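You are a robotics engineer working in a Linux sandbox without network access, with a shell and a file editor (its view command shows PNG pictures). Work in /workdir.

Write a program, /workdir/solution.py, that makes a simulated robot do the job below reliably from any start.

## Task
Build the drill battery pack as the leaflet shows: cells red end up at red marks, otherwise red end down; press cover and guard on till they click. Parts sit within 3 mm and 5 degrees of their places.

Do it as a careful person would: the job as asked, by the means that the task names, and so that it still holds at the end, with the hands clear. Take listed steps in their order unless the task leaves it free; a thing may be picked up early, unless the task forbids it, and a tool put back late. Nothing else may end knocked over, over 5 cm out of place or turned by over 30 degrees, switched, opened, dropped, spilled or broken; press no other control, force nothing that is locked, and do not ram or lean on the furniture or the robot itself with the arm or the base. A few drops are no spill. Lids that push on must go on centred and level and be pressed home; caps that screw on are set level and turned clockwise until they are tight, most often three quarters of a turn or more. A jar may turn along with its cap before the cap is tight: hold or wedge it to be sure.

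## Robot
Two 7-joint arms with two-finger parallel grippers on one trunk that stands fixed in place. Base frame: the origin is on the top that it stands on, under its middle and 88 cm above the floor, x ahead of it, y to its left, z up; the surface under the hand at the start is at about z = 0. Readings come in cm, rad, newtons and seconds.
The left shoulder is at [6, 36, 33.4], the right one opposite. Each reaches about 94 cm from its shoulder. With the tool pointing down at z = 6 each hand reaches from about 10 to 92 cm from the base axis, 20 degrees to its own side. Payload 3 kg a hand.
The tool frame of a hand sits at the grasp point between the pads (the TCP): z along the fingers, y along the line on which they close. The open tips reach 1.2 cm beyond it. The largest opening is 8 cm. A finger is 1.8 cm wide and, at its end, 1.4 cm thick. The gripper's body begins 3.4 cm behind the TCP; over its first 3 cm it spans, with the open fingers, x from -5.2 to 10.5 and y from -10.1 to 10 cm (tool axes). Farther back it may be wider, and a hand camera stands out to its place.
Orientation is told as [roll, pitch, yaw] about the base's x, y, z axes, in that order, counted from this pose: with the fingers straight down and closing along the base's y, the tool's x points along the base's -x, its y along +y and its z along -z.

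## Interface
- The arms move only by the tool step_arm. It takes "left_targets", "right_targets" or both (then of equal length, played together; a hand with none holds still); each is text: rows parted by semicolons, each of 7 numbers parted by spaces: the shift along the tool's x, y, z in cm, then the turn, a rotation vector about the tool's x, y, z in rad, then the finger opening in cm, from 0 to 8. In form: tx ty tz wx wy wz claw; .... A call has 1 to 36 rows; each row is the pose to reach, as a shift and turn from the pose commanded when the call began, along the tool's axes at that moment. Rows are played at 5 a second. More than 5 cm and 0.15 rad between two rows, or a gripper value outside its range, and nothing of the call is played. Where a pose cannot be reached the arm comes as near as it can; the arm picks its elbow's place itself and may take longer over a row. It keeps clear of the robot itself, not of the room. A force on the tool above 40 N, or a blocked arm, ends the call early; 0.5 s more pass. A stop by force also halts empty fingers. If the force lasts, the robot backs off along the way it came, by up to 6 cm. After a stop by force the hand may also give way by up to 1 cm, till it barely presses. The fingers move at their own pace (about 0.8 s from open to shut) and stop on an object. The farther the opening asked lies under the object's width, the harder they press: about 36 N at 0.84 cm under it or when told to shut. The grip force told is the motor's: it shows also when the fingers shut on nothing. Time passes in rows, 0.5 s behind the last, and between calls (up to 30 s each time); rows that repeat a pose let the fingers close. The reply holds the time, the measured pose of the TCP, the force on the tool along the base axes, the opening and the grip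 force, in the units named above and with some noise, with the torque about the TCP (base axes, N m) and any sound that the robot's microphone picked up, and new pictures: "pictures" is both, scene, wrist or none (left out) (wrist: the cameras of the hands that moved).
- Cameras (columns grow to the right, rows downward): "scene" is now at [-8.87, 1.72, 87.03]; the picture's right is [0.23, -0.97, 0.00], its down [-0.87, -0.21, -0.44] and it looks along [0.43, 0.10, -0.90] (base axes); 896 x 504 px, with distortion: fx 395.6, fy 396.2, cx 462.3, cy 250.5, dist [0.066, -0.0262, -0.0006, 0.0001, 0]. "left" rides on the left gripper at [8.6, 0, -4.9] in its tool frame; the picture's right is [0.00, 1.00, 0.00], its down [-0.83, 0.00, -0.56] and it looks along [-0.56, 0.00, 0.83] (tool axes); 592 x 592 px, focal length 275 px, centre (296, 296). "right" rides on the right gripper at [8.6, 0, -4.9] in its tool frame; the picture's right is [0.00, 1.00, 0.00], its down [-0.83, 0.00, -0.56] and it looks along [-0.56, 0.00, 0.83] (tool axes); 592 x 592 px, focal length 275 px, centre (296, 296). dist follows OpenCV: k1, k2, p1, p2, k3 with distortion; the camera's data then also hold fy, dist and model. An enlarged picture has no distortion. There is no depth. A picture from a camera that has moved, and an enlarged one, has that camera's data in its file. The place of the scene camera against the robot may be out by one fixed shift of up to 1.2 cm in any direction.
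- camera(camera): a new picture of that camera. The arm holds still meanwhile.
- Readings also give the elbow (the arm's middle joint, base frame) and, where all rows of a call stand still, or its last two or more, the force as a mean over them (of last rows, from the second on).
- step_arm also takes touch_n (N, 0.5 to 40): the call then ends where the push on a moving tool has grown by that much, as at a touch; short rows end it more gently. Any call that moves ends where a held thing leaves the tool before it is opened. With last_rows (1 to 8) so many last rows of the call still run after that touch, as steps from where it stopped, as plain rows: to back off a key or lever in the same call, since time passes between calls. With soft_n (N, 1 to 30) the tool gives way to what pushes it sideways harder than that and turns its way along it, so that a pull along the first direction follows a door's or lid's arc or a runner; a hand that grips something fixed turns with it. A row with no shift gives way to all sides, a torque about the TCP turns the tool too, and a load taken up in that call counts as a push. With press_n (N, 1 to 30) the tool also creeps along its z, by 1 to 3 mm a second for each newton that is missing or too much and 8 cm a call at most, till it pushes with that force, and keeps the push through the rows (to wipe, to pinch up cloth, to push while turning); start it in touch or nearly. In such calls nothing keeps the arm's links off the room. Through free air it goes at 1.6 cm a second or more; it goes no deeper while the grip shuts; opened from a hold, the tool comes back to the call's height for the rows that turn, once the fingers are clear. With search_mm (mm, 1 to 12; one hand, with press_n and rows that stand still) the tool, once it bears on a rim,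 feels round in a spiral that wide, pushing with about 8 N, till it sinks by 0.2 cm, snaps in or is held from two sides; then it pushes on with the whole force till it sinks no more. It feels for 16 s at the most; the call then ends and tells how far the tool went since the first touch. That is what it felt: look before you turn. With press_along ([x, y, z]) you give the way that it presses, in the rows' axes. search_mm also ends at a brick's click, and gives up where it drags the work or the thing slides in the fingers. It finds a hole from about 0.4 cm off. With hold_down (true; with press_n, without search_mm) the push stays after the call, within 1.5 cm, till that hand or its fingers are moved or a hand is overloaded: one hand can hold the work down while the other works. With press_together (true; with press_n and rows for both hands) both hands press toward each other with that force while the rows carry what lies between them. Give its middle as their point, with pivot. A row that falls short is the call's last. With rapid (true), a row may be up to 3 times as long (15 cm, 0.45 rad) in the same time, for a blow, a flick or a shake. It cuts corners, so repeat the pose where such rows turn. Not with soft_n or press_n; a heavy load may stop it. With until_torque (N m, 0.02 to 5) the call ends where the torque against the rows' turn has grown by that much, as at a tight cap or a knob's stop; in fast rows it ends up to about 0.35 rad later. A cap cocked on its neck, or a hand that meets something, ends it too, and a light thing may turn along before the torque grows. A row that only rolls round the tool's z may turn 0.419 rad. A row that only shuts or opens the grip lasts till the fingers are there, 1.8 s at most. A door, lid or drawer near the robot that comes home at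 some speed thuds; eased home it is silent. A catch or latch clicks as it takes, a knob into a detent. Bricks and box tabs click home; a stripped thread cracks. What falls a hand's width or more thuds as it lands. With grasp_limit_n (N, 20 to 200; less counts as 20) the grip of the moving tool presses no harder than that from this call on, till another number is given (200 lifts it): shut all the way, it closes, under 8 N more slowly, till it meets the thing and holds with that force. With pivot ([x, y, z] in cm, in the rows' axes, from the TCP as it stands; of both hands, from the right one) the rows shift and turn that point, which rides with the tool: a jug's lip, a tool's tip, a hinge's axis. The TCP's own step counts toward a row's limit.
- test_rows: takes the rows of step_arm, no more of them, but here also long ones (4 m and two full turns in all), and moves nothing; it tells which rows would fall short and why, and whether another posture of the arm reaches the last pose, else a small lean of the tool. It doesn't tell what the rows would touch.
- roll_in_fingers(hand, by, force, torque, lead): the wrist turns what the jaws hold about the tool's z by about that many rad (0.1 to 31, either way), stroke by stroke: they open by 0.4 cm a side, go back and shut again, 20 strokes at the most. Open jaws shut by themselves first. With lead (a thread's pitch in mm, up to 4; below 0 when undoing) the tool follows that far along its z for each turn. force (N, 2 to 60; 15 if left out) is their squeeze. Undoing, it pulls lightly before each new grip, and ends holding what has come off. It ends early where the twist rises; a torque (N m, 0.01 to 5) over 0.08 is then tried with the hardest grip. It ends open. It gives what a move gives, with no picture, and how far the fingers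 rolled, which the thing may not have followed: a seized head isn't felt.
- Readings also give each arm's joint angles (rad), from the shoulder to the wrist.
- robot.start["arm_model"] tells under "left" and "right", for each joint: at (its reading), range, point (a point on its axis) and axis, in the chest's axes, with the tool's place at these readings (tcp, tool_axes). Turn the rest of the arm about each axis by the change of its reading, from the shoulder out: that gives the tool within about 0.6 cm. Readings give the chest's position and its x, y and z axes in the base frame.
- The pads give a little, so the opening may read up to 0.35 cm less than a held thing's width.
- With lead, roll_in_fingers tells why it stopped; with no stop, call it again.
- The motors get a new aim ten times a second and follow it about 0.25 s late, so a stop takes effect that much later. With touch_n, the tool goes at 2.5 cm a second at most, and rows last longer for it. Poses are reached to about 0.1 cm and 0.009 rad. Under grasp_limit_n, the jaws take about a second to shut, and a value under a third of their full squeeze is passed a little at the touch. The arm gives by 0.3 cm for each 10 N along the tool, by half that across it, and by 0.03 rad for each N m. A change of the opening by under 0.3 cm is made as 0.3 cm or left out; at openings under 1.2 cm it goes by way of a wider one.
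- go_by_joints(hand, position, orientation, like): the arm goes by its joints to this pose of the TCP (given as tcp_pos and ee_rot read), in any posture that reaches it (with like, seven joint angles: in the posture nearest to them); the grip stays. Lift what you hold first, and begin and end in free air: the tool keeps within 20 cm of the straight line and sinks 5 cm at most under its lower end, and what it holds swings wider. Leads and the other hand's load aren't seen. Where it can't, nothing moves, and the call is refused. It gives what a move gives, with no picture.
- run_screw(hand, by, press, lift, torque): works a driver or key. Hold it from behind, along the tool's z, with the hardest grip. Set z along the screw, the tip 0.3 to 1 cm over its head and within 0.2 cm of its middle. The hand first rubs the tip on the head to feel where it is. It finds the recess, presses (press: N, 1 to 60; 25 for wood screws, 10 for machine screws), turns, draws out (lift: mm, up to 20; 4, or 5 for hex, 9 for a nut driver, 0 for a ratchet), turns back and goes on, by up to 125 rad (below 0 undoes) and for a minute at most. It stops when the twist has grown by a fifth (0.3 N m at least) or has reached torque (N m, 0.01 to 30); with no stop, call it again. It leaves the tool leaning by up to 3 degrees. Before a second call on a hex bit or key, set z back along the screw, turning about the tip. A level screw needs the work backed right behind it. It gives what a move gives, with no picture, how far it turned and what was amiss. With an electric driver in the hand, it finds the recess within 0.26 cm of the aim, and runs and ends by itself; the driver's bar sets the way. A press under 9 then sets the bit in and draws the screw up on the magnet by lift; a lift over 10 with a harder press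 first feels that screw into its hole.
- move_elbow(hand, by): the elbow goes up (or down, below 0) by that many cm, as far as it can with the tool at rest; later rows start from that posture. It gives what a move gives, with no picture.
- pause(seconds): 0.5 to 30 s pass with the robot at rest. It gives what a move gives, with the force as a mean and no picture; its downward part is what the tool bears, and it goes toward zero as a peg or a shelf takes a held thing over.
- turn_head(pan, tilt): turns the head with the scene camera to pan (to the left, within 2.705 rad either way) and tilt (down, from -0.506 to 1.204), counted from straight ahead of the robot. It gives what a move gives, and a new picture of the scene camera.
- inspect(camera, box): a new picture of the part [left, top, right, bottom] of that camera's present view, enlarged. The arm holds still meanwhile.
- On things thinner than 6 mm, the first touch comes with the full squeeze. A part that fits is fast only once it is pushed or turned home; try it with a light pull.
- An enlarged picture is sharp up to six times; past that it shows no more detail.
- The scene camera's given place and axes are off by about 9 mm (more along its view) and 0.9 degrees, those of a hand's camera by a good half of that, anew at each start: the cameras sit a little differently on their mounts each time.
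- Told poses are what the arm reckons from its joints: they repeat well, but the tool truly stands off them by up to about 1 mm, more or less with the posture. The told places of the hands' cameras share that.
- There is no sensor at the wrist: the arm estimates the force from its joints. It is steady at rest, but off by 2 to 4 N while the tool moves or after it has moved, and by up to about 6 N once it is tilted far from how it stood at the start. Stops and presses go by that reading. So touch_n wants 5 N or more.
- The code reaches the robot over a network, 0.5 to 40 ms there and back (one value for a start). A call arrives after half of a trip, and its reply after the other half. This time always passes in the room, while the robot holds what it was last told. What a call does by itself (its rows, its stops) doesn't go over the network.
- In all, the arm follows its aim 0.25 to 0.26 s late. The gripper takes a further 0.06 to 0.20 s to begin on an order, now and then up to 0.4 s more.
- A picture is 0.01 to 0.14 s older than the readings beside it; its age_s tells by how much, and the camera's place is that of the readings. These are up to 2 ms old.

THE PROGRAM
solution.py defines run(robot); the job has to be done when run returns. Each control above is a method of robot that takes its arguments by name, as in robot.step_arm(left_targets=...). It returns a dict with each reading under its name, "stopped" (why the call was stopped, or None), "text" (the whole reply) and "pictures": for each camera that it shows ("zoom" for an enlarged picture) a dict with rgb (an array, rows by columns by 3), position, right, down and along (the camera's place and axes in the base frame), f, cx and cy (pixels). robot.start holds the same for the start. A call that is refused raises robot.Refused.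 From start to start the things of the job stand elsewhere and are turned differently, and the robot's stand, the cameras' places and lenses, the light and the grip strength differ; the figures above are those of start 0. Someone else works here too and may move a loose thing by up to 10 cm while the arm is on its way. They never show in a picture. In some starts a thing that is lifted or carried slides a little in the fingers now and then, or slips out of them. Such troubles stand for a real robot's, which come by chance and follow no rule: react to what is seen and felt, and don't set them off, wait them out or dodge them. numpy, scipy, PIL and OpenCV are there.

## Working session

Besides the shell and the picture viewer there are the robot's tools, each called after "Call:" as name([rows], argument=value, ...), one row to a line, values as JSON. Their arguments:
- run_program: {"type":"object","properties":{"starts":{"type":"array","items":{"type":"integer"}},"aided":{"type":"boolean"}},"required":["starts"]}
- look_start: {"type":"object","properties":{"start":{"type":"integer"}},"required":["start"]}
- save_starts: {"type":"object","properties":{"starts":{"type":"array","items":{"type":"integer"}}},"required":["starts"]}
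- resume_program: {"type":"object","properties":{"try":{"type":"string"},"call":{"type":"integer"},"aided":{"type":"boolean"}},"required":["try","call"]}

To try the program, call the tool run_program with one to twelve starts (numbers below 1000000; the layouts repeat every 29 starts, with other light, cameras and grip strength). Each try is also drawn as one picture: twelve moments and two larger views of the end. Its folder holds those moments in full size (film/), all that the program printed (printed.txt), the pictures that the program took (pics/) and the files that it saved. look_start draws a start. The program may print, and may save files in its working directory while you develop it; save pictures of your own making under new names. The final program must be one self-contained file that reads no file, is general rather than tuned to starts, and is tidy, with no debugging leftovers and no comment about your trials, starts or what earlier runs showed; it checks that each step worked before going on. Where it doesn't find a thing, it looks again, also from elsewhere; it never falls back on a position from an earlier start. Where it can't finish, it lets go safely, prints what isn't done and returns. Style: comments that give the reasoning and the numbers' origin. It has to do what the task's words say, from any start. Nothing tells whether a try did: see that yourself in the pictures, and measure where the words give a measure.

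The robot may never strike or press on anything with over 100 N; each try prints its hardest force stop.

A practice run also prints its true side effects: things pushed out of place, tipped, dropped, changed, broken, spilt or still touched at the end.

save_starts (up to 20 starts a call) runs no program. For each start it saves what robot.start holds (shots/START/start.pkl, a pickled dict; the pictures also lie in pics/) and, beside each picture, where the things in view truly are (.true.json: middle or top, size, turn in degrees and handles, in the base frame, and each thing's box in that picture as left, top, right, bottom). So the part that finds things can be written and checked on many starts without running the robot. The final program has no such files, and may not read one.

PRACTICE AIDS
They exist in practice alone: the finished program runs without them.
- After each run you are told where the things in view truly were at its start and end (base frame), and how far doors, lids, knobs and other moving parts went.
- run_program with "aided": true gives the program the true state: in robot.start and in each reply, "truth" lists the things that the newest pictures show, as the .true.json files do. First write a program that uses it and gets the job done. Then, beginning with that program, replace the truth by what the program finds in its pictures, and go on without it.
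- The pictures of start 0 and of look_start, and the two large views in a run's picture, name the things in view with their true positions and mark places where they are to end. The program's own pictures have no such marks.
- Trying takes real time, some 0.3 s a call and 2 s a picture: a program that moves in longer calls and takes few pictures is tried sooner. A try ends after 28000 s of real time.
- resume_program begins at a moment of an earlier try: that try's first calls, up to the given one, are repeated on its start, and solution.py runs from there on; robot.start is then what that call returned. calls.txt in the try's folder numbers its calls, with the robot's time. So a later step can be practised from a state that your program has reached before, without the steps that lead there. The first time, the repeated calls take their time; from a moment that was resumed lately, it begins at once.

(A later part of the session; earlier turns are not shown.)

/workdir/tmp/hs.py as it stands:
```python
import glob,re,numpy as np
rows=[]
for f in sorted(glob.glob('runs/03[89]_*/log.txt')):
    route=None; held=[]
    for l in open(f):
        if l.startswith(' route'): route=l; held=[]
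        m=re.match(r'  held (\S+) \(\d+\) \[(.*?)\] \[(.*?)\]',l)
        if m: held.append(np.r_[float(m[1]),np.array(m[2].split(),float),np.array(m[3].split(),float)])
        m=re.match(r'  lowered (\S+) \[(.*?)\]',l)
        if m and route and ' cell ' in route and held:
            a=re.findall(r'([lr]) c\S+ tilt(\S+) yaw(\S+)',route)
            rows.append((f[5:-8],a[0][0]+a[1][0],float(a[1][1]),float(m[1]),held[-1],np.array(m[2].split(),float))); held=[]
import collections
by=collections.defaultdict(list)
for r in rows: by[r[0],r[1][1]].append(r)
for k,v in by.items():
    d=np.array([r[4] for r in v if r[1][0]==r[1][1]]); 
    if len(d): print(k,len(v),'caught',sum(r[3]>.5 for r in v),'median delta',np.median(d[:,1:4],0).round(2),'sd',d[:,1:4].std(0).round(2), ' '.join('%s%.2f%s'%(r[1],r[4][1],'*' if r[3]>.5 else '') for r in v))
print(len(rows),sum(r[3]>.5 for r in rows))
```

```bash
cd /workdir && grep -n "TROUBLE" runs/042_*/log.txt; n=$(grep -n TROUBLE runs/042_start261/log.txt | head -1 | cut -d: -f1); sed -n "$((n-22)),$((n+6))p" runs/042_start261/log.txt | cut -c1-260; sed -i 's/03\[89\]/04[12]/' tmp/hs.py; python tmp/hs.py | cut -c1-150
```

```text
runs/042_start261/log.txt:235: TROUBLE the left hand did not get clear of the cell
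runs/042_start265/log.txt:235: TROUBLE the cell slipped out of the left hand
runs/042_start265/log.txt:290: TROUBLE the left hand has no clear way
runs/042_start265/log.txt:302: TROUBLE the right hand has no clear way
runs/042_start265/log.txt:387: TROUBLE there is no room to take the guard this way
runs/042_start267/log.txt:101: TROUBLE the cell is not where it was
runs/042_start271/log.txt:93: TROUBLE the cell slipped out of the right hand
runs/042_start271/log.txt:304: TROUBLE the cell slipped out of the right hand
runs/042_start271/log.txt:333: TROUBLE the cell slipped out of the left hand
runs/042_start272/log.txt:67: TROUBLE the cell is not where it was
runs/042_start287/log.txt:48: TROUBLE there is no room to take the cell this way
runs/042_start287/log.txt:336: TROUBLE the right hand did not get hold of the cover
runs/042_start288/log.txt:258: TROUBLE the plate is not where it was
  #187 322.7 step r [42.67 17.4  39.97] o2.16 F [0.7, 0.6, -2.5] q [ 1.2  0.5 -0.   1.2 -0.5  1.8 -1. ]  
  #188 325.9 go_b r [33.97 -1.75 40.01] o2.16 F [-1.2, 2.3, 0.5] q [ 0.6 -0.4 -0.1  2.5  1.2  1.3 -1.2]  
  #189 329.0 go_b l [34.03  8.4  32.01] o2.83 F [0.6, 1.5, -1.9] q [ 0.5 -0.4 -0.2  2.9  1.8  1.3 -1.8]  
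  #190 330.1 step r [34.   -1.72 32.  ] o2.16 F [-1.4, 2.3, 1.2] q [ 0.6 -0.2 -0.1  2.6  1.2  1.2 -1.4]  
  #191 331.0 step l [33.97  6.39 31.99] o3.65 F [1.9, 2.4, -2.3] q [ 0.5 -0.4 -0.1  2.9  1.9  1.3 -1.8]  
  #192 inspect
  held 0.87 (2) [-0.011 -0.028 -0.   ] [-0.003  0.004 -0.002]
  #193 333.8 step l [34.04  1.43 31.97] o3.65 F [2.4, 2.2, -1.1] q [ 0.6 -0.3 -0.   2.8  2.   1.3 -1.8] {'touch_n': 8} 
  #194 334.9 step l [34.02  1.42 32.01] o2.16 F [1.3, 2.1, -0.3] q [ 0.6 -0.3 -0.   2.8  2.   1.3 -1.8]  
  #195 336.0 step r [34.01 -1.74 31.98] o3.65 F [-0.4, 3.1, 4.1] q [ 0.6 -0.2 -0.1  2.6  1.2  1.2 -1.4]  
  #196 337.3 step r [36.99 -7.3  34.98] o3.65 F [-0.7, 0.2, -1.9] q [ 0.5 -0.3 -0.2  2.5  1.1  1.4 -1.3]  
  #198 339.0 step r [36.97 -7.29 40.01] o3.65 F [0.1, 0.4, -0.5] q [ 0.5 -0.4 -0.2  2.5  1.1  1.4 -1.2]  
  #199 340.0 go_b r [ 33.97 -16.18  39.97] o3.65 F [-1.4, 1.6, 1.4] q [ 0.4 -0.5 -0.3  2.6  0.9  1.6 -1.2]  
  #200 342.5 go_b r [ 28.02 -55.81  47.96] o3.65 F [1.3, 1.9, -0.3] q [-0.7 -0.8  0.   2.4  0.   1.6 -0.7]  
  #201 347.8 go_b l [25.79 10.32 15.99] o2.16 F [-1.4, -0.3, -0.2] q [ 2.  -0.8 -1.3  2.9 -1.1  0.9 -3.1]  
  #202 349.3 step l [25.71 10.4  10.81] o2.16 F [-0.2, 0.3, -0.2] q [ 2.1 -0.5 -1.5  2.9 -1.1  0.6 -3.1]  
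  #203 inspect
  held 0.97 (2) [0.012 0.005 0.017] [-0.002 -0.002 -0.   ]
  #204 353.6 step l [25.77 10.45  4.84] o2.16 F [-0.6, 0.5, 0.7] q [ 2.8 -0.4 -2.2  2.8 -1.2  0.3 -2.9] {'touch_n': 8} stopped in row 15 (left hand): the force on the tool changed by as much as was asked; the commanded pose now lies on the row's line, as far a
  lowered -0.02 [-0.071 -0.041  0.023 -0.002  0.001 -0.002]
  #205 354.7 step l [25.78 10.44  4.84] o2.75 F [-0.7, -0.2, -1.5] q [ 2.8 -0.4 -2.2  2.8 -1.2  0.3 -2.9]  
  #206 355.6 step l [25.71 10.36  6.72] o2.75 F [-0.1, -0.4, -0.5] q [ 2.7 -0.3 -2.   2.9 -1.   0.3 -3.1]  left hand out of reach, approached as far as the arm can: row 2 (row 2: the arm would meet the robot's body; short by 1.9 cm and 0.0 rad)
 TROUBLE the left hand did not get clear of the cell
  #208 358.1 step l [25.7  10.41 22.01] o2.75 F [-0.8, -0.2, -0.7] q [ 1.7 -0.8 -0.9  2.9 -0.7  1.  -3.2]  
  #209 362.8 go_b l [28.05 55.78 47.97] o2.75 F [-1.8, 0.6, 0.2] q [-0.7 -0.8  0.   2.4  0.   1.6 -0.7]  
  #210 364.7 go_b r [ 34.   -16.19  37.97] o3.65 F [-0.3, 1.1, 0.8] q [-0.3 -0.9  0.7  2.5  0.5  1.4  0.1]  
  #211 367.5 go_b r [33.79 13.01 29.97] o3.65 F [0.5, 2.4, -1.0] q [ 1.   0.3 -0.1  1.8  0.5  1.5  0.8]  
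  #212 inspect
  cells [0.0, 0.94, 0.89, 0.0, 0.89, 0.0, 0.89, 0.0, 0.95, 0.0, 0.89, 0.0, 0.0, 0.94, 0.89, 0.0, 0.0, 0.94, 0.89, 0.0, 0.95, 0.0, 0.89, 0.0, 0.94, 0.0, 0.89, 0.0, 0.0, 0.94, 0.89, 0.0, 0.01, 0.01, 0.95, 0.0, 0.89, 0.0] 0
('041_start232', 'r') 7 caught 0 median delta [0.02 0.01 0.02] sd [0.02 0.01 0.02] rr-0.01 rr0.03 rr-0.01 rr0.01 lr-0.00 rr0.02 lr-0.01
('041_start232', 'l') 3 caught 0 median delta [ 0.01 -0.01  0.01] sd [0.02 0.   0.02] ll0.02 ll-0.01 rl0.03
('041_start233', 'r') 7 caught 0 median delta [ 0.01 -0.01  0.02] sd [0.01 0.   0.01] rr-0.01 rr0.00 rr0.02 rr0.01 rr0.01 rr0.02 rr0.01
('041_start233', 'l') 3 caught 1 median delta [0.01 0.04 0.02] sd [0.01 0.01 0.01] ll0.01* rl-0.01 ll0.02
('041_start234', 'r') 10 caught 1 median delta [ 0.   -0.01  0.  ] sd [0.01 0.   0.02] rr-0.03 rr0.01 rr0.02 rr0.00 rr0.01 rr-0.01 lr-0.03 lr0.01* lr-
('041_start235', 'r') 9 caught 0 median delta [0.   0.02 0.01] sd [0.01 0.02 0.02] rr-0.01 rr0.00 rr0.00 rr0.02 lr-0.00 rr0.02 lr0.01 lr-0.01 lr-0.00
('041_start240', 'l') 2 caught 0 median delta [0.   0.01 0.  ] sd [0. 0. 0.] rl-0.32 ll0.00
('041_start240', 'r') 9 caught 0 median delta [-0.    0.01 -0.  ] sd [0.02 0.   0.03] rr-0.03 rr-0.00 rr0.04 rr0.01 rr-0.00 rr-0.02 lr-0.00 lr0.04 lr0
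('041_start245', 'r') 10 caught 9 median delta [ 0.02 -0.03  0.02] sd [0.02 0.01 0.03] rr0.02 rr0.01* rr0.01* rr0.04* rr0.07* rr0.01* lr-0.01* lr-0.01
('041_start251', 'r') 8 caught 0 median delta [0.   0.02 0.  ] sd [0.01 0.   0.02] rr-0.02 rr0.00 rr0.00 rr0.00 rr0.01 rr0.01 lr-0.01 lr-0.01
('041_start251', 'l') 2 caught 0 median delta [0.02 0.02 0.03] sd [0.02 0.01 0.02] ll0.01 ll0.04
('041_start252', 'r') 7 caught 0 median delta [0. 0. 0.] sd [0.02 0.   0.02] rr0.01 rr0.00 rr0.02 rr-0.03 lr-0.01 rr-0.00 lr0.02
('041_start252', 'l') 3 caught 0 median delta [ 0.05 -0.02  0.06] sd [0.05 0.   0.06] ll0.09 ll-0.00 rl-0.03
('041_start257', 'r') 8 caught 0 median delta [0.01 0.04 0.  ] sd [0.02 0.   0.02] rr0.01 rr0.01 rr0.02 rr-0.00 rr-0.03 rr0.02 rr0.02 lr-0.02
('041_start257', 'l') 2 caught 0 median delta [ 0.03 -0.02  0.04] sd [0.01 0.   0.01] ll0.04 ll0.02
('041_start258', 'l') 4 caught 0 median delta [0.   0.   0.01] sd [0.01 0.01 0.01] rl-0.56 ll0.02 ll0.01 ll-0.00
('041_start258', 'r') 7 caught 0 median delta [-0.02  0.01 -0.02] sd [0.01 0.   0.02] rr-0.03 rr-0.01 rr0.01 rr-0.02 rr-0.02 rr-0.01 lr-0.03
('041_start259', 'r') 7 caught 0 median delta [ 0.01 -0.01  0.01] sd [0.01 0.   0.02] rr-0.01 rr0.01 rr0.03 rr-0.01 rr0.00 rr0.01 lr-0.01
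('041_start259', 'l') 3 caught 0 median delta [0.01 0.   0.02] sd [0.02 0.01 0.03] ll0.02 ll-0.02 ll0.01
('041_start260', 'r') 8 caught 0 median delta [0.04 0.02 0.02] sd [0.07 0.01 0.15] rr-0.03 rr0.02 rr0.04 rr0.04 rr-0.02 rr0.20 rr0.05 lr0.01
('041_start260', 'l') 2 caught 1 median delta [0.04 0.03 0.06] sd [0.01 0.   0.02] ll0.05* ll0.03
('042_start261', 'r') 7 caught 0 median delta [-0.   -0.02 -0.  ] sd [0.02 0.   0.02] rr-0.02 rr-0.01 rr0.02 rr-0.00 lr0.01 rr0.01 lr0.05
('042_start261', 'l') 3 caught 0 median delta [0.01 0.   0.01] sd [0.02 0.   0.03] ll-0.02 ll0.03 rl0.01
('042_start265', 'r') 11 caught 1 median delta [ 0.04  0.01 -0.1 ] sd [0.05 0.01 0.04] rr-0.06 rr0.00 rr0.09 rr0.03 rr0.06 rr-0.01 rr0.10 rr0.05 lr0.1
('042_start266', 'r') 7 caught 0 median delta [ 0.    0.01 -0.  ] sd [0.01 0.01 0.01] rr-0.01 rr0.01 rr-0.01 rr0.01 rr-0.01 rr0.03 lr-0.02
('042_start266', 'l') 3 caught 0 median delta [0.01 0.02 0.01] sd [0.01 0.01 0.02] ll0.02 ll0.01 ll-0.01
('042_start267', 'r') 8 caught 0 median delta [ 0.   -0.01  0.01] sd [0.02 0.01 0.02] rr-0.03 rr0.01 rr0.00 rr-0.00 rr-0.01 rr0.01 rr0.01 lr0.00
('042_start267', 'l') 2 caught 0 median delta [-0.02 -0.   -0.  ] sd [0.02 0.   0.  ] ll-0.00 ll-0.05
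('042_start268', 'r') 7 caught 0 median delta [0.02 0.   0.02] sd [0.02 0.01 0.03] rr-0.01 rr0.04 rr0.02 rr0.04 rr0.02 rr-0.01 rr0.01
('042_start268', 'l') 3 caught 0 median delta [-0.02  0.   -0.02] sd [0. 0. 0.] ll-0.02 rl-0.02 rl0.05
('042_start270', 'r') 10 caught 5 median delta [0.   0.01 0.01] sd [0.01 0.01 0.01] rr0.00 rr0.01 rr-0.01 rr0.01* rr-0.01 rr0.00* rr0.01* rr0.01 lr0.0
('042_start271', 'r') 7 caught 0 median delta [0.01 0.02 0.01] sd [0.01 0.   0.02] rr-0.01 rr-0.01 rr0.03 rr0.01 rr0.01 rr0.01 rr-0.01
('042_start272', 'r') 9 caught 2 median delta [-0.  0. -0.] sd [0.02 0.01 0.02] rr-0.00 rr-0.01* rr0.00 rr-0.02 rr0.01 rr-0.02 rr0.03 rr0.03* lr-0.03
('042_start273', 'r') 9 caught 2 median delta [0.01 0.   0.01] sd [0.01 0.01 0.02] rr0.01 rr-0.00* rr0.03* rr0.01 rr0.01 rr0.04 rr-0.01 lr0.01 lr0.01
('042_start273', 'l') 1 caught 0 median delta [-0.02 -0.   -0.02] sd [0. 0. 0.] ll-0.01
('042_start286', 'r') 9 caught 0 median delta [ 0.01 -0.01  0.01] sd [0.02 0.   0.03] rr-0.03 rr0.03 rr0.01 rr-0.02 rr-0.01 rr0.02 rr0.01 rr0.01 lr0.0
('042_start286', 'l') 1 caught 0 median delta [-0.02  0.01 -0.02] sd [0. 0. 0.] ll-0.01
('042_start287', 'r') 8 caught 0 median delta [0.   0.   0.01] sd [0.07 0.01 0.04] rr-0.04 rr0.00 rr0.01 rr0.03 rr-0.04 rr0.17 lr-0.01 lr-0.00
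('042_start287', 'l') 2 caught 0 median delta [-0.    0.02 -0.  ] sd [0.01 0.01 0.02] ll0.01 ll-0.02
('042_start288', 'r') 7 caught 0 median delta [ 0.01  0.04 -0.03] sd [0.03 0.01 0.03] rr-0.04 rr0.01 rr0.03 rr-0.01 rr0.02 rr0.03 lr-0.03
('042_start288', 'l') 3 caught 1 median delta [ 0.   -0.01  0.01] sd [0.01 0.01 0.01] ll0.01 ll0.00* ll-0.01
244 23
```

```bash
cd /workdir && sed -n "228,312p" runs/042_start265/log.txt | cut -c1-200 | sed 's/F \[[^]]*\]//'
```

```text
  #195 338.6 go_b l [32.25 44.91 29.97] o3.62  q [ 0.3 -0.6 -0.3  2.7 -0.6  1.6 -0.6]  
  #196 340.8 step l [32.28 44.88 10.84] o3.62  q [ 0.3 -0.  -0.4  2.8 -0.7  0.9 -0.4]  
  #197 camera
  refit 0.94 [-0.037 -0.161  0.008] [ 0.    -0.    -0.001]
  #199 344.5 step l [32.23 44.76  4.85] o3.62  q [ 0.3  0.2 -0.4  2.8 -0.7  0.7 -0.3] {'touch_n': 8} 
  #200 345.6 step l [32.23 44.77  4.85] o2.14  q [ 0.3  0.2 -0.4  2.8 -0.7  0.7 -0.3]  
  #202 346.9 step l [32.19 44.76 16.04] o0.00  q [ 0.3 -0.2 -0.3  2.8 -0.6  1.1 -0.4]  stopped in row 5 (left hand): the held thing left the tool; the commanded pose is now the meas
 TROUBLE the cell slipped out of the left hand
  #204 348.8 step l [32.17 44.76 30.01] o0.00  q [ 0.3 -0.6 -0.2  2.7 -0.6  1.5 -0.6]  
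  #205 351.1 go_b l [27.97 55.86 48.01] o0.00  q [-0.7 -0.8  0.   2.4  0.   1.6 -0.7]  
  #206 353.1 go_b r [ 33.98 -16.19  38.01] o2.83  q [-0.3 -0.9  0.7  2.5  0.5  1.4  0.1]  
  #207 355.8 go_b r [33.89 13.09 29.93] o2.83  q [ 1.   0.3 -0.1  1.8  0.5  1.5  0.8]  
  #208 inspect
  cells [0.0, 0.94, 0.89, 0.0, 0.95, 0.0, 0.89, 0.0, 0.95, 0.0, 0.89, 0.0, 0.0, 0.94, 0.89, 0.0, 0.0, 0.94, 0.89, 0.0, 0.89, 0.0, 0.89, 0.0, 0.95, 0.0, 0.89, 0.0, 0.0, 0.94, 0.89, 0.0, 0.0, 0.0, 0.82,
  #210 357.7 step r [33.83 12.99 40.01] o2.83  q [ 0.9  0.2 -0.1  1.6  0.5  1.7  0.9]  
  #211 362.3 go_b r [40.86 26.   39.97] o2.83  q [ 1.   0.5  0.   1.2 -0.1  1.4 -2. ]  
  #212 camera
  #213 364.5 go_b r [39.36  7.99 29.99] o2.83  q [ 0.7  0.   0.2  2.1 -0.   1.  -2.2]  
  #214 camera
  #215 366.1 go_b r [ 37.83 -13.04  30.05] o2.83  q [ 0.6 -0.4 -0.   2.6  0.   1.  -1.9]  
  #216 camera
  #217 370.3 go_b r [27.9  -8.95 37.97] o2.83  q [ 0.7 -0.4  0.   2.4  0.3  1.6  0.7]  
  #218 camera
  #219 372.4 go_b r [25.82 21.04 38.  ] o2.83  q [0.9 0.3 0.3 1.6 0.3 1.5 1.1]  
  #220 camera
 found True [('co', 37.5, -9.2, 1.0), ('pl', 22.1, -10.9, 1.0), ('gu', 35.5, 18.4, 1.0), ('ce', 44.0, 53.1, -0.0)]
STEP (2, -1) after call 220 cpu 74
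 route 16.7 cell [44.  53.1  1.1] [ 0.03 -1.   -0.  ] l c5.6 tilt0.36 yaw80 gap 2.6 -> r c0.0 tilt0.00 yaw0
  #221 404.5 go_b r [ 34.02 -16.27  37.98] o2.83  q [ 0.6 -0.4 -0.1  2.3  0.2  1.6  0.5]  
  #222 407.6 go_b r [ 27.95 -55.79  48.05] o2.83  q [-0.7 -0.8  0.   2.4  0.   1.6 -0.7]  
  #223 411.4 go_b l [43.67 51.03 39.99] o0.00  q [ 0.3 -0.6 -0.4  2.5 -0.7  1.2  1.5]  
  #224 414.4 step l [43.63 51.08  7.98] o4.82  q [ 0.2  0.2 -0.6  2.7 -1.1  0.2  2.1]  
  #225 camera
  refit 0.86 [-0.159 -0.288  0.037] [-0.     0.024  0.   ]
  #227 418.0 step l [43.44 50.8   2.01] o4.82  q [ 0.5  0.6 -0.8  2.6 -1.  -0.1  2.1] {'touch_n': 8} 
  #228 419.3 step l [43.25 50.86  1.97] o2.11  q [ 0.5  0.6 -0.8  2.6 -1.  -0.1  2.1]  
  #229 422.1 step l [40.07 49.47  3.24] o2.09  q [ 0.7  0.5 -1.   2.8 -0.6 -0.2  1.8] {'touch_n': 8} 
  #231 425.7 step l [40.04 49.48 16.05] o2.09  q [ 2.   0.3 -2.3  2.9 -0.2  0.3  1.3]  
  go_by_joints REFUSED it found no way there; nothing moved left [33.5  2.2 31.6] [-0.98 -0.73 -0.73] [ 0.8 -0.4 -0.3  2.7  1.4  1.  -1.5]
  #233 427.9 step l [39.9  49.55 40.11] o2.09  q [ 2.2  0.9 -2.6  2.6  0.2  1.1  0.8]  
  go_by_joints REFUSED it found no way there; nothing moved left [33.5  2.2 31.6] [-0.98 -0.73 -0.73] [ 0.8 -0.4 -0.3  2.7  1.4  1.  -1.5]
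  go_by_joints REFUSED it found no way there; nothing moved left [33.5  2.2 31.6] [-0.98 -0.73 -0.73] [ 0.8 -0.4 -0.3  2.7  1.4  1.  -1.5]
  go_by_joints REFUSED it found no way there; nothing moved left [34.  16.2 38. ] [ 0.   -0.36  1.38] [-0.1 -0.8  0.7  2.5  0.1  1.4  1.8]
  go_by_joints REFUSED it found no way there; nothing moved left [34.  16.2 38. ] [ 0.   -0.36  1.38] [-0.1 -0.8  0.7  2.5  0.1  1.4  1.8]
  go_by_joints REFUSED it found no way there; nothing moved left [34.  16.2 38. ] [ 0.   -0.36  1.38] [-0.1 -0.8  0.7  2.5  0.1  1.4  1.8]
  go_by_joints REFUSED it found no way there; nothing moved left [33.5  2.2 31.6] [-0.98 -0.73 -0.73] [ 0.8 -0.4 -0.3  2.7  1.4  1.  -1.5]
  go_by_joints REFUSED it found no way there; nothing moved left [33.5  2.2 31.6] [-0.98 -0.73 -0.73] [ 0.8 -0.4 -0.3  2.7  1.4  1.  -1.5]
  go_by_joints REFUSED it found no way there; nothing moved left [33.5  2.2 31.6] [-0.98 -0.73 -0.73] [ 0.8 -0.4 -0.3  2.7  1.4  1.  -1.5]
  go_by_joints REFUSED it found no way there; nothing moved left [34.  16.2 40. ] [-0.98 -0.73 -0.73] [ 0.4 -0.7 -0.3  2.7  1.   1.4 -1.3]
  go_by_joints REFUSED it found no way there; nothing moved left [33.5  2.2 31.6] [-0.98 -0.73 -0.73] [ 0.8 -0.4 -0.3  2.7  1.4  1.  -1.5]
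  go_by_joints REFUSED it found no way there; nothing moved left [33.5  2.2 31.6] [-0.98 -0.73 -0.73] [ 0.8 -0.4 -0.3  2.7  1.4  1.  -1.5]
  go_by_joints REFUSED it found no way there; nothing moved left [33.5  2.2 31.6] [-0.98 -0.73 -0.73] [ 0.8 -0.4 -0.3  2.7  1.4  1.  -1.5]
  go_by_joints REFUSED it found no way there; nothing moved left [34.  16.2 38. ] [-0. -0.  0.] [ 0.6 -0.7 -0.   2.6 -0.   1.2  0.6]
  go_by_joints REFUSED it found no way there; nothing moved left [34.  16.2 38. ] [-0. -0.  0.] [ 0.6 -0.7 -0.   2.6 -0.   1.2  0.6]
  go_by_joints REFUSED it found no way there; nothing moved left [34.  16.2 38. ] [-0. -0.  0.] [ 0.6 -0.7 -0.   2.6 -0.   1.2  0.6]
  go_by_joints REFUSED it found no way there; nothing moved left [34.  16.2 40. ] [-0. -0.  0.] [ 0.6 -0.7 -0.   2.5 -0.   1.3  0.6]
  go_by_joints REFUSED it found no way there; nothing moved left [33.5  2.2 31.6] [-0.98 -0.73 -0.73] [ 0.8 -0.4 -0.3  2.7  1.4  1.  -1.5]
  go_by_joints REFUSED it found no way there; nothing moved left [33.5  2.2 31.6] [-0.98 -0.73 -0.73] [ 0.8 -0.4 -0.3  2.7  1.4  1.  -1.5]
  go_by_joints REFUSED it found no way there; nothing moved left [33.5  2.2 31.6] [-0.98 -0.73 -0.73] [ 0.8 -0.4 -0.3  2.7  1.4  1.  -1.5]
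  #235 432.7 step l [33.8  16.25 38.1 ] o2.09  q [ 2.6  1.2 -2.2  2.4  0.5  1.6  1.3]  
  #236 435.4 go_b l [52.61  4.8  39.72] o2.09  q [ 2.6  0.  -2.   1.9  0.   1.2  1.3]  
  go_by_joints REFUSED it found no way there; nothing moved left [38.3  2.7 40.7] [-0.   -0.    0.55] [ 0.8 -0.3  0.   2.2  0.   1.2  1.3]
 TROUBLE the left hand has no clear way
  go_by_joints REFUSED it found no way there; nothing moved left [32.4  1.6 40. ] [ 0.98 -0.73 -1.41] [ 0.6 -0.7  0.4  2.8 -1.4  0.5  1.1]
  go_by_joints REFUSED it found no way there; nothing moved left [32.4  1.6 31.6] [ 0.98 -0.73 -1.41] [ 0.7 -0.5  0.3  2.8 -1.7  0.6  1.5]
  go_by_joints REFUSED it found no way there; nothing moved left [32.4  1.6 31.6] [ 0.98 -0.73 -1.41] [ 0.7 -0.5  0.3  2.8 -1.7  0.6  1.5]
  go_by_joints REFUSED it found no way there; nothing moved left [32.4  1.6 31.6] [ 0.98 -0.73 -1.41] [ 0.7 -0.5  0.3  2.8 -1.7  0.6  1.5]
  #237 437.7 go_b l [35.97  4.72 30.02] o2.09  q [ 2.7  0.8 -2.   2.4  0.7  1.2  1. ]  
  go_by_joints REFUSED it found no way there; nothing moved left [32.4  1.6 31.6] [ 0.98 -0.73 -1.41] [ 0.7 -0.5  0.3  2.8 -1.7  0.6  1.5]
  #238 443.0 go_b l [32.47  1.55 31.55] o2.09  q [ 0.7 -0.5  0.3  2.8 -1.7  0.6  1.5]  
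  #239 445.0 go_b r [ 34.05 -16.19  37.97] o2.83  q [-0.3 -0.9  0.7  2.5  0.5  1.4  0.1]  
  #240 447.4 go_b r [ 33.99 -16.21  37.97] o2.83  q [ 0.4 -0.5 -0.2  2.6  0.9  1.5  0.2]  
  #241 449.5 go_b r [ 34.02 -16.17  37.99] o2.83  q [ 0.6 -0.7 -0.   2.6 -0.   1.2  0.6]  
  #243 450.9 step r [ 34.02 -16.19  37.98] o2.83  q [ 0.6 -0.7 -0.   2.6 -0.   1.2  0.6]  
 TROUBLE the right hand has no clear way
  #244 453.9 go_b r [ 27.98 -55.86  48.01] o2.83  q [-0.7 -0.8  0.   2.4  0.   1.6 -0.7]  
  go_by_joints REFUSED it found no way there; nothing moved left [34.   2.2 31.8] [ 0.   -0.86 -1.57] [ 0.8 -0.5 -0.   2.7  1.3  0.6 -1.8]
  go_by_joints REFUSED it found no way there; nothing moved left [34.   2.2 31.8] [ 0.   -0.86 -1.57] [ 0.8 -0.5 -0.   2.7  1.3  0.6 -1.8]
  go_by_joints REFUSED it found no way there; nothing moved left [34.   2.2 31.8] [ 0.   -0.86 -1.57] [ 0.8 -0.5 -0.   2.7  1.3  0.6 -1.8]
  #246 455.7 step l [32.37  1.58 40.03] o2.09  q [ 0.8 -0.7  0.3  2.8 -1.4  0.6  1.1]  
  go_by_joints REFUSED it found no way there; nothing moved left [34.   2.2 40. ] [ 0.   -0.86 -1.57] [ 0.7 -0.6  0.   2.7  1.   0.7 -1.5]
  go_by_joints REFUSED it found no way there; nothing moved left [34.  16.2 38. ] [ 0.98 -0.73 -1.41] [-0.  -1.1  0.4  2.9 -2.  -0.2  1.6]
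  go_by_joints REFUSED it found no way there; nothing moved left [34.  16.2 38. ] [ 0.98 -0.73 -1.41] [-0.  -1.1  0.4  2.9 -2.  -0.2  1.6]
  go_by_joints REFUSED it found no way there; nothing moved left [34.  16.2 38. ] [ 0.98 -0.73 -1.41] [-0.  -1.1  0.4  2.9 -2.  -0.2  1.6]
  go_by_joints REFUSED it found no way there; nothing moved left [34.  16.2 40. ] [ 0.98 -0.73 -1.41] [-0.1 -1.1  0.4  2.9 -2.  -0.3  1.6]
```

```bash
cd /workdir && cat src/d_arm.py
```

```text
# ---------------------------------------------------------------- the arms

LINK_SKIN = 6.5 * unit(block((-1, 1), (-1, 1), (-1, -0.01), 0.7))   # the links are about 13 cm thick
HAND_TOP = np.array([(0, 0, -20.7)])                # where the last axis passes the wrist, in the tool frame


def hanging(tool):
    return tool[..., 2, 2] < -0.6


def crossed(axis, vectors):
    """The cross product, several times quicker than numpy's for these sizes."""
    x, y, z = axis
    return vectors @ np.array([[0, z, -y], [-z, 0, x], [y, -x, 0]])


def twirled(vectors, axes, angles):
    """Vectors turned about one axis after another, each time by a whole array of angles."""
    for axis, angle in zip(axes, angles):
        along = (vectors @ axis)[..., None] * axis
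        vectors = along + np.cos(angle)[:, None] * (vectors - along) + np.sin(angle)[:, None] * crossed(axis, vectors)
    return vectors


def angle_about(axis, start, end):
    """The angle about an axis from one direction to another."""
    return np.arctan2((crossed(axis, start) * end).sum(-1), (start * end).sum(-1) - (start @ axis) * (end @ axis))


def two_turns(outer, inner, start, end, flip):
    """The angles about two square axes that bring start to end; flip picks one of two answers."""
    a, b = end @ outer, start @ inner
    c = flip * np.sqrt((end ** 2).sum(-1) - a ** 2 - b ** 2)
    halfway = a[..., None] * outer + np.asarray(b)[..., None] * inner + c[..., None] * crossed(outer, inner)
    return angle_about(outer, halfway, end), angle_about(inner, start, halfway)


class Arm:
    """One arm: its kinematics, its moves and its camera."""

    def __init__(self, robot, side):
        self.robot, self.side, self.camera = robot, side, Camera()
        model = robot.start['arm_model'][side]
        chest = pose(robot.start['chest position'], np.array(robot.start['chest axes']).T)
        self.rest, (self.low, self.high) = np.array(model['at']), np.array(model['range']).T
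        self.pivots, self.axes = apply(chest, model['point']), unit(np.array(model['axis']) @ chest[:3, :3].T)
        self.rest_tool = chest @ pose(model['tcp'], Rotation.from_matrix(np.array(model['tool_axes']).T).as_matrix())
        self.flange = apply(inverse(self.rest_tool), self.pivots[6])    # in the tool frame
        self.clicks = 0                                 # how many the microphone has heard in this arm's moves
        self.note(robot.start)
        self.aim, self.grip = self.tool, 8.0
        self.load = self.hold = self.first_hold = None  # the part in the fingers, how they hold it and how they took it
        self.case, self.parked = None, False            # the case's pose as this arm has measured it

    def note(self, reply):
        side = self.side
        self.tool = pose(reply[side + '_tcp_pos'], Rotation.from_euler('xyz', reply[side + '_ee_rot']).as_matrix() @ DOWN)
        self.joints, self.opening = np.array(reply[side + '_joint angles']), reply[side + '_opening']
        self.reply = reply
        self.clicks += any(line.startswith('heard') and ('snap' in line or 'click' in line) for line in reply['text'].split('\n'))

    # -- kinematics

    def forward(self, joints):
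        """Tool poses, joint pivots and joint axes for a batch of postures."""
        count = len(joints)
        spin, move = np.tile(np.eye(3), (count, 1, 1)), np.zeros((count, 3))
        pivots, axes = np.zeros((count, 7, 3)), np.zeros((count, 7, 3))
        for k, (pivot, axis) in enumerate(zip(self.pivots, self.axes)):
            pivots[:, k], axes[:, k] = spin @ pivot + move, spin @ axis
            spin = spin @ Rotation.from_rotvec(np.outer(joints[:, k] - self.rest[k], axis)).as_matrix()
            move = pivots[:, k] - spin @ pivot
        tools = np.tile(np.eye(4), (count, 1, 1))
        tools[:, :3, :3], tools[:, :3, 3] = spin @ self.rest_tool[:3, :3], spin @ self.rest_tool[:3, 3] + move
        return tools, pivots, axes

    def postures(self, goal):
        """All postures that reach a pose, in closed form, for every 0.04 rad of the last joint.

        Axes 1 to 3 meet in the shoulder and axes 5 and 6 in the wrist. So the distance between
        the two gives joint 4, the shoulder's bearing from the hand gives 5 and 6, and the turn
        that is left gives 1 to 3.
        """
        axes, (shoulder, elbow, wrist, flange) = self.axes, self.pivots[[0, 3, 4, 6]]
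        change = goal @ inverse(self.rest_tool)
        q7 = np.tile(np.arange(self.low[6], self.high[6], 0.04) - self.rest[6], 4)
        flips = np.repeat([[1, 1], [1, -1], [-1, 1], [-1, -1]], len(q7) // 4, axis=0).T
        seen = twirled(apply(inverse(change), shoulder) - flange, axes[6:], [q7]) + flange - wrist
        upper, lower = shoulder - elbow, wrist - elbow
        with np.errstate(invalid='ignore'):             # NaN marks what is out of reach
            bend = np.arccos((upper @ upper + lower @ lower - (seen ** 2).sum(1)) / (2 * length(upper) * length(lower)))
            now = angle_about(axes[3], upper, lower) % (2 * PI)
            q4 = 2 * PI - bend - now
            q5, q6 = two_turns(axes[4], axes[5], seen, twirled(upper, axes[3:], [-q4]) - lower, flips[0])
            second, third = twirled(axes[1:3, None], axes[3:], (-q4, -q5, -q6, -q7)) @ change[:3, :3].T
            q1, q2 = two_turns(axes[0], axes[1], axes[2], third, flips[1])
            q3 = angle_about(axes[2], axes[1], twirled(second, axes, (-q1, -q2)))
            joints = (np.c_[q1, q2, q3, q4, q5, q6, q7] + self.rest - self.low) % (2 * PI) + self.low
            joints = joints[((joints > self.low + 0.04) & (joints < self.high - 0.04)).all(1)]
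        # With the upper arm twisted round, swings go wide. With the wrist twisted round beyond a
        # hanging hand, the robot would soon meet its own body.
        joints = joints[(abs(joints[:, 2]) < 2.1) & ((abs(joints[:, 4]) < 1.6) | ~hanging(goal))]
        if min(length(point[:2] - shoulder[:2] * (1, -1)) for point in (goal[:3, 3], *apply(goal, HAND_TOP))) < 27:
            joints = joints[joints[:, 2] * np.sign(shoulder[1]) < -0.2]     # so near the other arm, it keeps the elbow forward
        return joints

    def strain(self, joints):
        """How far postures are from easy ones.

        Easy means elbow up, not stretched out, and 0.3 rad of room to every stop, for closer to
        a stop the arm starts to swing its elbow on its own. The last joint needs more, as it has
        to make up for any such swing.
        """
        _, q2, q3, q4, q5, _, _ = joints.T
        crowded = np.maximum(np.r_[[0.3] * 6, 0.55] - np.minimum(self.high - joints, joints - self.low), 0)
        return ((1.5 * np.sin(q2) * np.sin(q3)) ** 2 + (0.8 * q3) ** 2 + (0.4 * q5) ** 2
                + (5 * np.maximum(1.1 - q4, 0)) ** 2 + ((8 * crowded) ** 2).sum(-1))

    def crowding(self, tools):
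        """The costs of poses of the tool near an arm's base, where the robot keeps the hand off.

        By test_rows, the top of a hanging hand stays 29 from the axis of its own base and the rest
        of it 10. From the other base the forearm stays 22.5 and the hand 12. Each bound costs about 4.
        """
        own, other = self.pivots[0, :2], self.pivots[0, :2] * (1, -1)
        hand, top = apply_all(tools, HAND_POINTS)[..., :2], apply_all(tools, HAND_TOP)[..., :2]
        forearm = own + np.linspace(0.7, 1, 7)[:, None] * (top - own)
        gaps = np.array([np.linalg.norm(points - base, axis=2).min(1)
                         for points, base in ((top, own), (hand, own), (forearm, other), (hand, other))]).T
        costs = np.maximum(2 - (gaps - (29, 10, 22.5, 12)) / (1.5, 0.75, 1, 1), 0) ** 2
        return costs.sum(1) * hanging(tools)

    def porch(self, tool):
        """A low pose moved out to 24 from the nearer base, where the hand can rise past that arm's shoulder."""
        away = (tool[:3, 3] - abs(self.pivots[0]) * (1, np.sign(tool[1, 3]), 1)) * (1, 1, 0)
        return shift(*unit(away) * max(24 - length(away), 0)) @ tool if tool[2, 3] < 24 else tool

    def posture(self, goal, near=None, chart=None):
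        """The easiest posture for a pose, near a given one and clear of what the chart shows, or None."""
        choice = self.postures(goal)
        choice = choice[np.argsort(self.strain(choice) + (0 if near is None else 3 * ((choice - near) ** 2).sum(1)))[:30]]
        if chart and len(choice):
            choice = choice[chart.room(self.link_points(choice)) > 1]
        return choice[0] if len(choice) else None

    def descent(self, goal, chart, limit):
        """The strain of coming straight down to a pose and a posture from which to begin, if that stays under the limit.

        The way can be harder on the arm than its end. The arm follows it with the least motion, so
        it cannot be counted on to flip its wrist over, or to turn any joint by over 0.8 rad in 7 cm.
        """
        above = [shift(z=rise) @ tool for rise, tool in ((7, goal), (14, goal), (25, self.porch(goal)))]
        line = [self.posture(goal, self.posture(above[0]), chart)]
        for tool in above[:3 if goal[2, 3] < 20 else 1]:
            if line[-1] is not None and self.strain(np.array(line)).max() < limit:
                line.append(self.posture(tool, line[-1]))
        if line[-1] is None:
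            return np.inf, None
        strain = self.strain(np.array(line)).max() + (3 * max(abs(np.diff(line, axis=0)).max(initial=0) - 0.8, 0)) ** 2
        return strain, line[len(line) // 2] if strain < limit else None

    def link_points(self, joints):
        """Points under and beside the wrist, the housing behind the hand and the forearm, for a batch of postures."""
        tools, pivots, axes = self.forward(joints)
        elbow, wrist, flange = pivots[:, 3], pivots[:, 4], pivots[:, 6]
        middles = [flange, flange - 12 * tools[:, :3, 2], wrist, wrist + 6 * axes[:, 5], wrist - 6 * axes[:, 5]]
        middles += [wrist + share * (elbow - wrist) for share in (0.25, 0.5, 0.75)]
        return (np.stack(middles, 1)[:, :, None] + LINK_SKIN).reshape(len(joints), -1, 3)

    # -- moves

    def rows(self, goals, pace, hold=0):
        """Rows along straight lines through the goals, pace cm a row at most."""
        poses, last = [], self.aim
        for goal in goals:
            way = between(last, goal)
            count = max(1, int(np.ceil(max(length(way[:3]) / pace, length(way[3:]) / 0.13))))
            poses += [last @ step(way * (k + 1) / count) for k in range(count)]
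            last = goal
        return poses + [last] * hold

    def text(self, poses):
        return {self.side + '_targets': ';'.join(' '.join('%.4f' % v for v in (*between(self.aim, row), self.grip))
                                                 for row in poses)}

    def can_glide(self, *goals):
        return 'fall short' not in self.robot.test_rows(**self.text(goals))['text']

    def glide(self, *goals, pace=3.0, hold=0, **options):
        """Straight moves. Returns whether the tool got there without a stop."""
        poses = self.rows(goals, pace, hold)
        for first in range(0, len(poses), 36):
            part = poses[first:first + 36]
            self.note(self.robot.step_arm(**self.text(part), **options))
            lag = between(part[-1], self.tool)
            there, short = length(lag[:3]) < 0.2 and length(lag[3:]) < 0.015, 'out of reach' in self.reply['text']
            arrived = not self.reply['stopped'] and (there or not short)    # a last row that fell short may catch up
            # Rows count from the commanded pose, which is only known while the tool follows it.
            self.aim = part[-1] if arrived and there and not short else self.tool
            if not arrived:
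                return False
        return True

    def push(self, force, rows, **options):
        """Presses straight down for so many rows."""
        self.note(self.robot.step_arm(**self.text([self.aim] * rows), press_n=force,
                                      press_along=(-self.aim[2, :3]).tolist(), **options))
        self.aim = self.tool

        self.grip = opening
        self.glide(self.aim, hold=1)

    def swing(self, goal, joints):
        """A move by joints. Returns whether the tool got there, or None if the robot refused the move."""
        axes = goal[:3, :3] @ DOWN
        yaw = heading(axes)
        level = turn(z=-yaw)[:3, :3] @ axes
        angles = np.arctan2(-level[1, 2], level[1, 1]), np.arctan2(-level[2, 0], level[0, 0]), yaw
        try:
            self.note(self.robot.go_by_joints(hand=self.side, position=goal[:3, 3].tolist(), like=joints.tolist(),
                                              orientation=[float(angle) for angle in angles]))
        except self.robot.Refused:
            return None
        arrived = length(between(goal, self.tool)[:3]) < 0.3 and not self.reply['stopped']
        self.aim = goal if arrived else self.tool
        return arrived

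    def untwist(self):
        """Undoes the twist that straight moves may wind into the upper arm, and that no ordinary swing takes out.

        With the upper arm upright, joints 1 and 3 can turn against each other while the hand hangs
        almost still, 40 above the middle of the bench.
        """
        twist, roll = self.joints[[2, 6]]
        for joints in ((0.8 - twist, 0, twist, 1.9, 0, 1.24, roll), (0.8, -0.3, 0, 2.2, 0, 1.24, roll)) if abs(twist) > 1.5 else ():
            joints = np.clip(joints, self.low + 0.1, self.high - 0.1)
            self.swing(self.forward(joints[None])[0][0], joints)

    def look(self, points=None):
        """A picture: the whole view, or enlarged to just hold these points."""
        if points is None:
            picture = self.robot.camera(camera=self.side)['pictures'][self.side]
        else:
            whole = self.robot.start['pictures'][self.side]
            size = whole['rgb'].shape[0]
            spots = View(whole, self.tool, self.opening, self.camera).project(points)
            half = int(np.clip(np.ptp(spots, axis=0).max() / 2 + 5, size / 8, size / 2))
            x, y = np.clip((spots.min(0) + spots.max(0)) / 2, half, size - half).astype(int).tolist()
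            picture = self.robot.inspect(camera=self.side, box=[x - half, y - half, x + half, y + half])['pictures']['zoom']
        return self.view(picture)

    def view(self, picture):
        # The camera's told axes have more digits than the tool's, so they give the tool's turn.
        axes = Rotation.from_matrix(np.array([picture['right'], picture['down'], picture['along']]).T).as_matrix()
        return View(picture, pose(self.tool[:3, 3], axes @ CAMERA_AXES.T), self.opening, self.camera)
```

```bash
cd /workdir && sed -n "312,400p" runs/042_start265/log.txt | grep -v REFUSED | cut -c1-170 | sed 's/F \[[^]]*\]//'; grep -c REFUSED runs/04[12]_*/log.txt | grep -v ':0'
```

```text
  #247 459.3 go_b l [33.94 16.17 38.01] o2.09  q [ 0.6 -0.7 -0.   2.6 -0.   1.2  0.6]  
  #248 463.3 go_b l [34.04  2.18 31.85] o2.09  q [ 0.8 -0.5 -0.   2.7  1.3  0.6 -1.8]  
  #249 465.3 go_b r [ 34.01 -16.15  38.01] o2.83  q [-0.3 -0.9  0.7  2.5  0.5  1.4  0.1]  
  #250 468.8 go_b r [34.02 -7.42 36.  ] o2.83  q [ 0.9 -0.7 -0.3  2.8  1.3  0.7 -1.9]  
  #251 469.5 step l [34.05  2.2  31.83] o2.09  q [ 0.8 -0.5 -0.   2.7  1.3  0.6 -1.8]  
  #252 470.4 step r [33.99 -5.6  35.03] o3.62  q [ 0.9 -0.6 -0.3  2.8  1.3  0.6 -2. ]  
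  #253 inspect
  held 0.98 (2) [-0.384  0.043  0.134] [-0.005  0.036 -0.011]
  #254 473.0 step r [34.06 -1.65 32.88] o3.62  q [ 1.  -0.5 -0.3  2.8  1.6  0.6 -2.1] {'touch_n': 8} 
  #255 474.3 step r [34.09 -1.66 32.88] o2.14  q [ 1.  -0.5 -0.3  2.8  1.6  0.6 -2.1]  
  #256 475.6 step l [34.03  2.2  31.83] o3.59  q [ 0.8 -0.5 -0.   2.7  1.3  0.6 -1.8]  
  #257 476.9 step l [33.96  7.57 36.4 ] o3.59  q [ 0.7 -0.7 -0.1  2.8  1.   0.8 -1.6]  
  #258 480.0 go_b l [27.94 55.83 47.99] o3.59  q [-0.7 -0.8  0.   2.4 -0.   1.6 -0.7]  
 ASIDE
  #259 484.4 go_b r [36.59 11.02 16.03] o2.14  q [ 1.   0.3  0.   2.2 -0.   0.7  0.5]  
  #260 485.7 step r [36.62 11.1   9.42] o2.14  q [ 1.   0.4  0.   2.2 -0.   0.5  0.5]  
  #261 489.0 step r [36.57 11.05  4.63] o2.14  q [ 1.   0.5  0.   2.2 -0.   0.4  0.5] {'touch_n': 8} stopped in row 13 (right hand): the force on the t
  lowered 0.18 [ 0.02   0.01  -0.18  -0.003 -0.002  0.001]
  #262 490.1 step r [36.57 11.04  4.61] o3.64  q [ 1.   0.5  0.   2.2 -0.   0.4  0.5]  
  #263 491.3 step r [36.6  11.07  9.64] o3.64  q [ 1.   0.4  0.   2.2 -0.   0.5  0.5]  
 route 3.8 cell [36.6 11.1  3. ] [-0.  0. -1.] l c0.2 tilt0.00 yaw-30 gap 1.4 -> r c1.1 tilt0.00 yaw90
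  #265 492.8 step r [36.58 11.08 16.03] o3.64  q [ 0.9  0.3  0.   2.2 -0.   0.7  0.5]  
  #266 495.1 go_b r [ 33.97 -16.19  38.01] o3.64  q [ 0.7 -0.7 -0.1  2.6 -0.1  1.2  0.2]  
  #267 498.2 go_b r [ 27.96 -55.79  48.01] o3.64  q [-0.7 -0.8  0.   2.4  0.   1.6 -0.7]  
  #268 501.4 go_b l [36.56 11.1  22.  ] o3.59  q [ 0.8 -0.3 -0.1  2.7 -0.   0.7  0.2]  
  #269 502.9 step l [36.57 11.05 10.47] o3.59  q [ 0.7  0.1 -0.1  2.7  0.   0.3  0.2]  
  #270 camera
  refit 0.71 [-0.121  0.016  0.021] [-0.001 -0.     0.024]
  #272 506.5 step l [36.48 11.09  4.42] o3.59  q [ 0.7  0.3 -0.   2.7  0.   0.2  0.1] {'touch_n': 8} 
  #273 507.8 step l [36.48 11.08  4.42] o2.16  q [ 0.7  0.3 -0.   2.7  0.   0.2  0.1]  
  #275 511.4 step l [36.47 11.12 15.95] o2.16  q [ 0.7 -0.1 -0.   2.7 -0.   0.5  0.2]  
  #276 514.8 go_b l [34.01  1.36 32.07] o2.16  q [ 0.8 -0.3 -0.2  2.8  2.   1.2 -1. ]  
  #277 517.9 go_b r [33.95 -8.41 40.02] o3.64  q [ 0.5 -0.7 -0.2  2.9  1.7  1.2 -0.7]  
  #278 518.6 step l [33.97  1.36 31.98] o2.16  q [ 0.8 -0.3 -0.2  2.8  2.   1.2 -1. ]  
  #279 519.9 step r [33.94 -6.41 31.98] o3.64  q [ 0.6 -0.4 -0.2  2.9  1.8  1.3 -1. ]  
  #280 inspect
  held 0.97 (2) [-0.051 -0.028  0.094] [ 0.005  0.004 -0.001]
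  #281 522.7 step r [34.02 -1.54 32.03] o3.64  q [ 0.6 -0.3 -0.1  2.8  2.   1.2 -1. ] {'touch_n': 8} 
  #282 524.0 step r [34.03 -1.54 32.02] o2.14  q [ 0.6 -0.3 -0.1  2.8  2.   1.2 -1. ]  
  #283 525.1 step l [33.97  1.36 31.99] o3.56  q [ 0.8 -0.3 -0.2  2.8  2.   1.2 -1. ]  
  #284 526.4 step l [34.01  8.41 32.03] o3.56  q [ 0.6 -0.4 -0.3  2.9  1.8  1.3 -1. ]  
  #285 529.5 go_b l [27.97 55.83 48.07] o3.56  q [-0.7 -0.8  0.   2.4  0.   1.6 -0.7]  
  #286 533.2 go_b r [25.8   7.8  15.96] o2.14  q [ 0.5  0.1  0.6  2.5 -0.1  0.6 -0.3]  
  #287 534.3 step r [25.72  7.76 10.88] o2.14  q [ 0.5  0.3  0.6  2.5 -0.3  0.5 -0.2]  
  #288 inspect
  held 0.90 (2) [-0.002 -0.002 -0.003] [0.008 0.003 0.   ]
  #289 538.1 step r [25.83  7.77  5.  ] o2.14  q [ 0.6  0.4  0.4  2.4 -0.5  0.4 -0.1] {'touch_n': 8} stopped in row 15 (right hand): the force on the to
  lowered 0.10 [-0.023 -0.029 -0.1   -0.001 -0.002  0.002]
  #290 539.2 step r [25.83  7.77  5.  ] o2.83  q [ 0.6  0.4  0.4  2.4 -0.5  0.4 -0.1]  
  #291 540.9 step r [25.78  7.73 15.99] o2.83  q [ 0.4  0.1  0.7  2.5 -0.1  0.6 -0.3]  
  #293 542.7 step r [25.77  7.74 29.99] o2.83  q [ 0.4 -0.2  0.7  2.3  0.2  1.  -0.6]  
  #294 545.2 go_b r [33.82 13.02 30.05] o2.83  q [ 1.   0.3 -0.1  1.8  0.5  1.5  0.8]  
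  #295 inspect
  cells [0.0, 0.94, 0.89, 0.0, 0.95, 0.0, 0.89, 0.0, 0.94, 0.0, 0.89, 0.0, 0.0, 0.94, 0.89, 0.0, 0.0, 0.94, 0.89, 0.0, 0.91, 0.0, 0.89, 0.0, 0.95, 0.0, 0.89, 0.0, 0.0, 0.
 route 7.9 guard [35.5 18.4  0.9] [-0. -0.  1.] l c2.6 tilt0.25 yaw-37 gap 1.4 -> l c0.7 tilt0.25 yaw-120
  #296 576.9 go_b r [ 33.95 -16.24  37.99] o2.83  q [ 0.7 -0.3 -0.2  2.3  0.2  1.7  0.5]  
  #297 578.5 go_b r [ 33.99 -16.19  37.98] o2.83  q [ 0.6 -0.7 -0.   2.6 -0.   1.2  0.6]  
  #298 581.4 go_b r [ 27.99 -55.84  48.03] o2.83  q [-0.7 -0.8  0.   2.4  0.   1.6 -0.7]  
  #299 584.0 go_b l [36.07 17.91 21.94] o3.56  q [ 0.4 -0.3  0.2  2.7  0.   1.  -0.1]  
  #300 585.7 step l [36.06 17.93  9.16] o4.76  q [ 0.3  0.1  0.2  2.7 -0.1  0.6 -0. ]  
  #301 camera
  refit 0.95 [-0.046 -0.149  0.003] [-0.     0.    -0.003]
 TROUBLE there is no room to take the guard this way
  #303 587.8 step l [36.06 17.96 22.04] o4.76  q [ 0.4 -0.3  0.2  2.7  0.   1.  -0.1]  
  #304 590.3 go_b l [27.95 55.82 48.  ] o4.76  q [-0.7 -0.8  0.   2.4  0.   1.6 -0.7]  
  #305 592.4 go_b r [ 33.96 -16.19  38.  ] o2.83  q [-0.3 -0.9  0.7  2.5  0.5  1.4  0.1]  
  #306 595.2 go_b r [33.86 13.07 29.99] o2.83  q [ 1.   0.3 -0.1  1.8  0.5  1.5  0.8]  
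  #307 inspect
  cells [0.0, 0.94, 0.89, 0.0, 0.95, 0.0, 0.89, 0.0, 0.9, 0.0, 0.89, 0.0, 0.0, 0.94, 0.89, 0.0, 0.0, 0.94, 0.89, 0.0, 0.77, 0.0, 0.89, 0.0, 0.95, 0.0, 0.89, 0.0, 0.0, 0.9
 route 9.1 guard [35.4 18.3  0.9] [-0. -0.  1.] r c2.6 tilt0.25 yaw-37 gap 1.4 -> r c1.2 tilt0.25 yaw-150
  #308 626.8 go_b r [36.64 17.38 22.  ] o2.83  q [ 1.   0.3 -0.   1.9  0.3  0.9  1.4]  
  #309 628.6 step r [36.58 17.34  8.87] o4.82  q [1.  0.6 0.  2.  0.4 0.6 1.3]  
  #310 camera
  refit 0.92 [ 0.059 -0.064  0.018] [-0.    -0.    -0.001]
  #312 632.1 step r [36.65 17.33  2.95] o4.82  q [1.  0.7 0.1 1.9 0.4 0.5 1.3] {'touch_n': 8} 
  #313 633.9 step r [36.65 17.33  2.95] o3.34  q [1.  0.7 0.1 1.9 0.4 0.5 1.3]  
runs/041_start232/log.txt:6
runs/041_start233/log.txt:7
runs/041_start234/log.txt:3
runs/041_start235/log.txt:4
runs/041_start240/log.txt:4
runs/041_start245/log.txt:9
runs/041_start251/log.txt:4
runs/041_start252/log.txt:4
runs/041_start257/log.txt:4
runs/041_start258/log.txt:6
runs/041_start259/log.txt:3
runs/041_start260/log.txt:6
runs/042_start261/log.txt:2
runs/042_start265/log.txt:52
runs/042_start266/log.txt:5
runs/042_start267/log.txt:5
runs/042_start270/log.txt:6
runs/042_start271/log.txt:2
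runs/042_start272/log.txt:1
runs/042_start273/log.txt:2
runs/042_start286/log.txt:4
runs/042_start287/log.txt:4
runs/042_start288/log.txt:3
```

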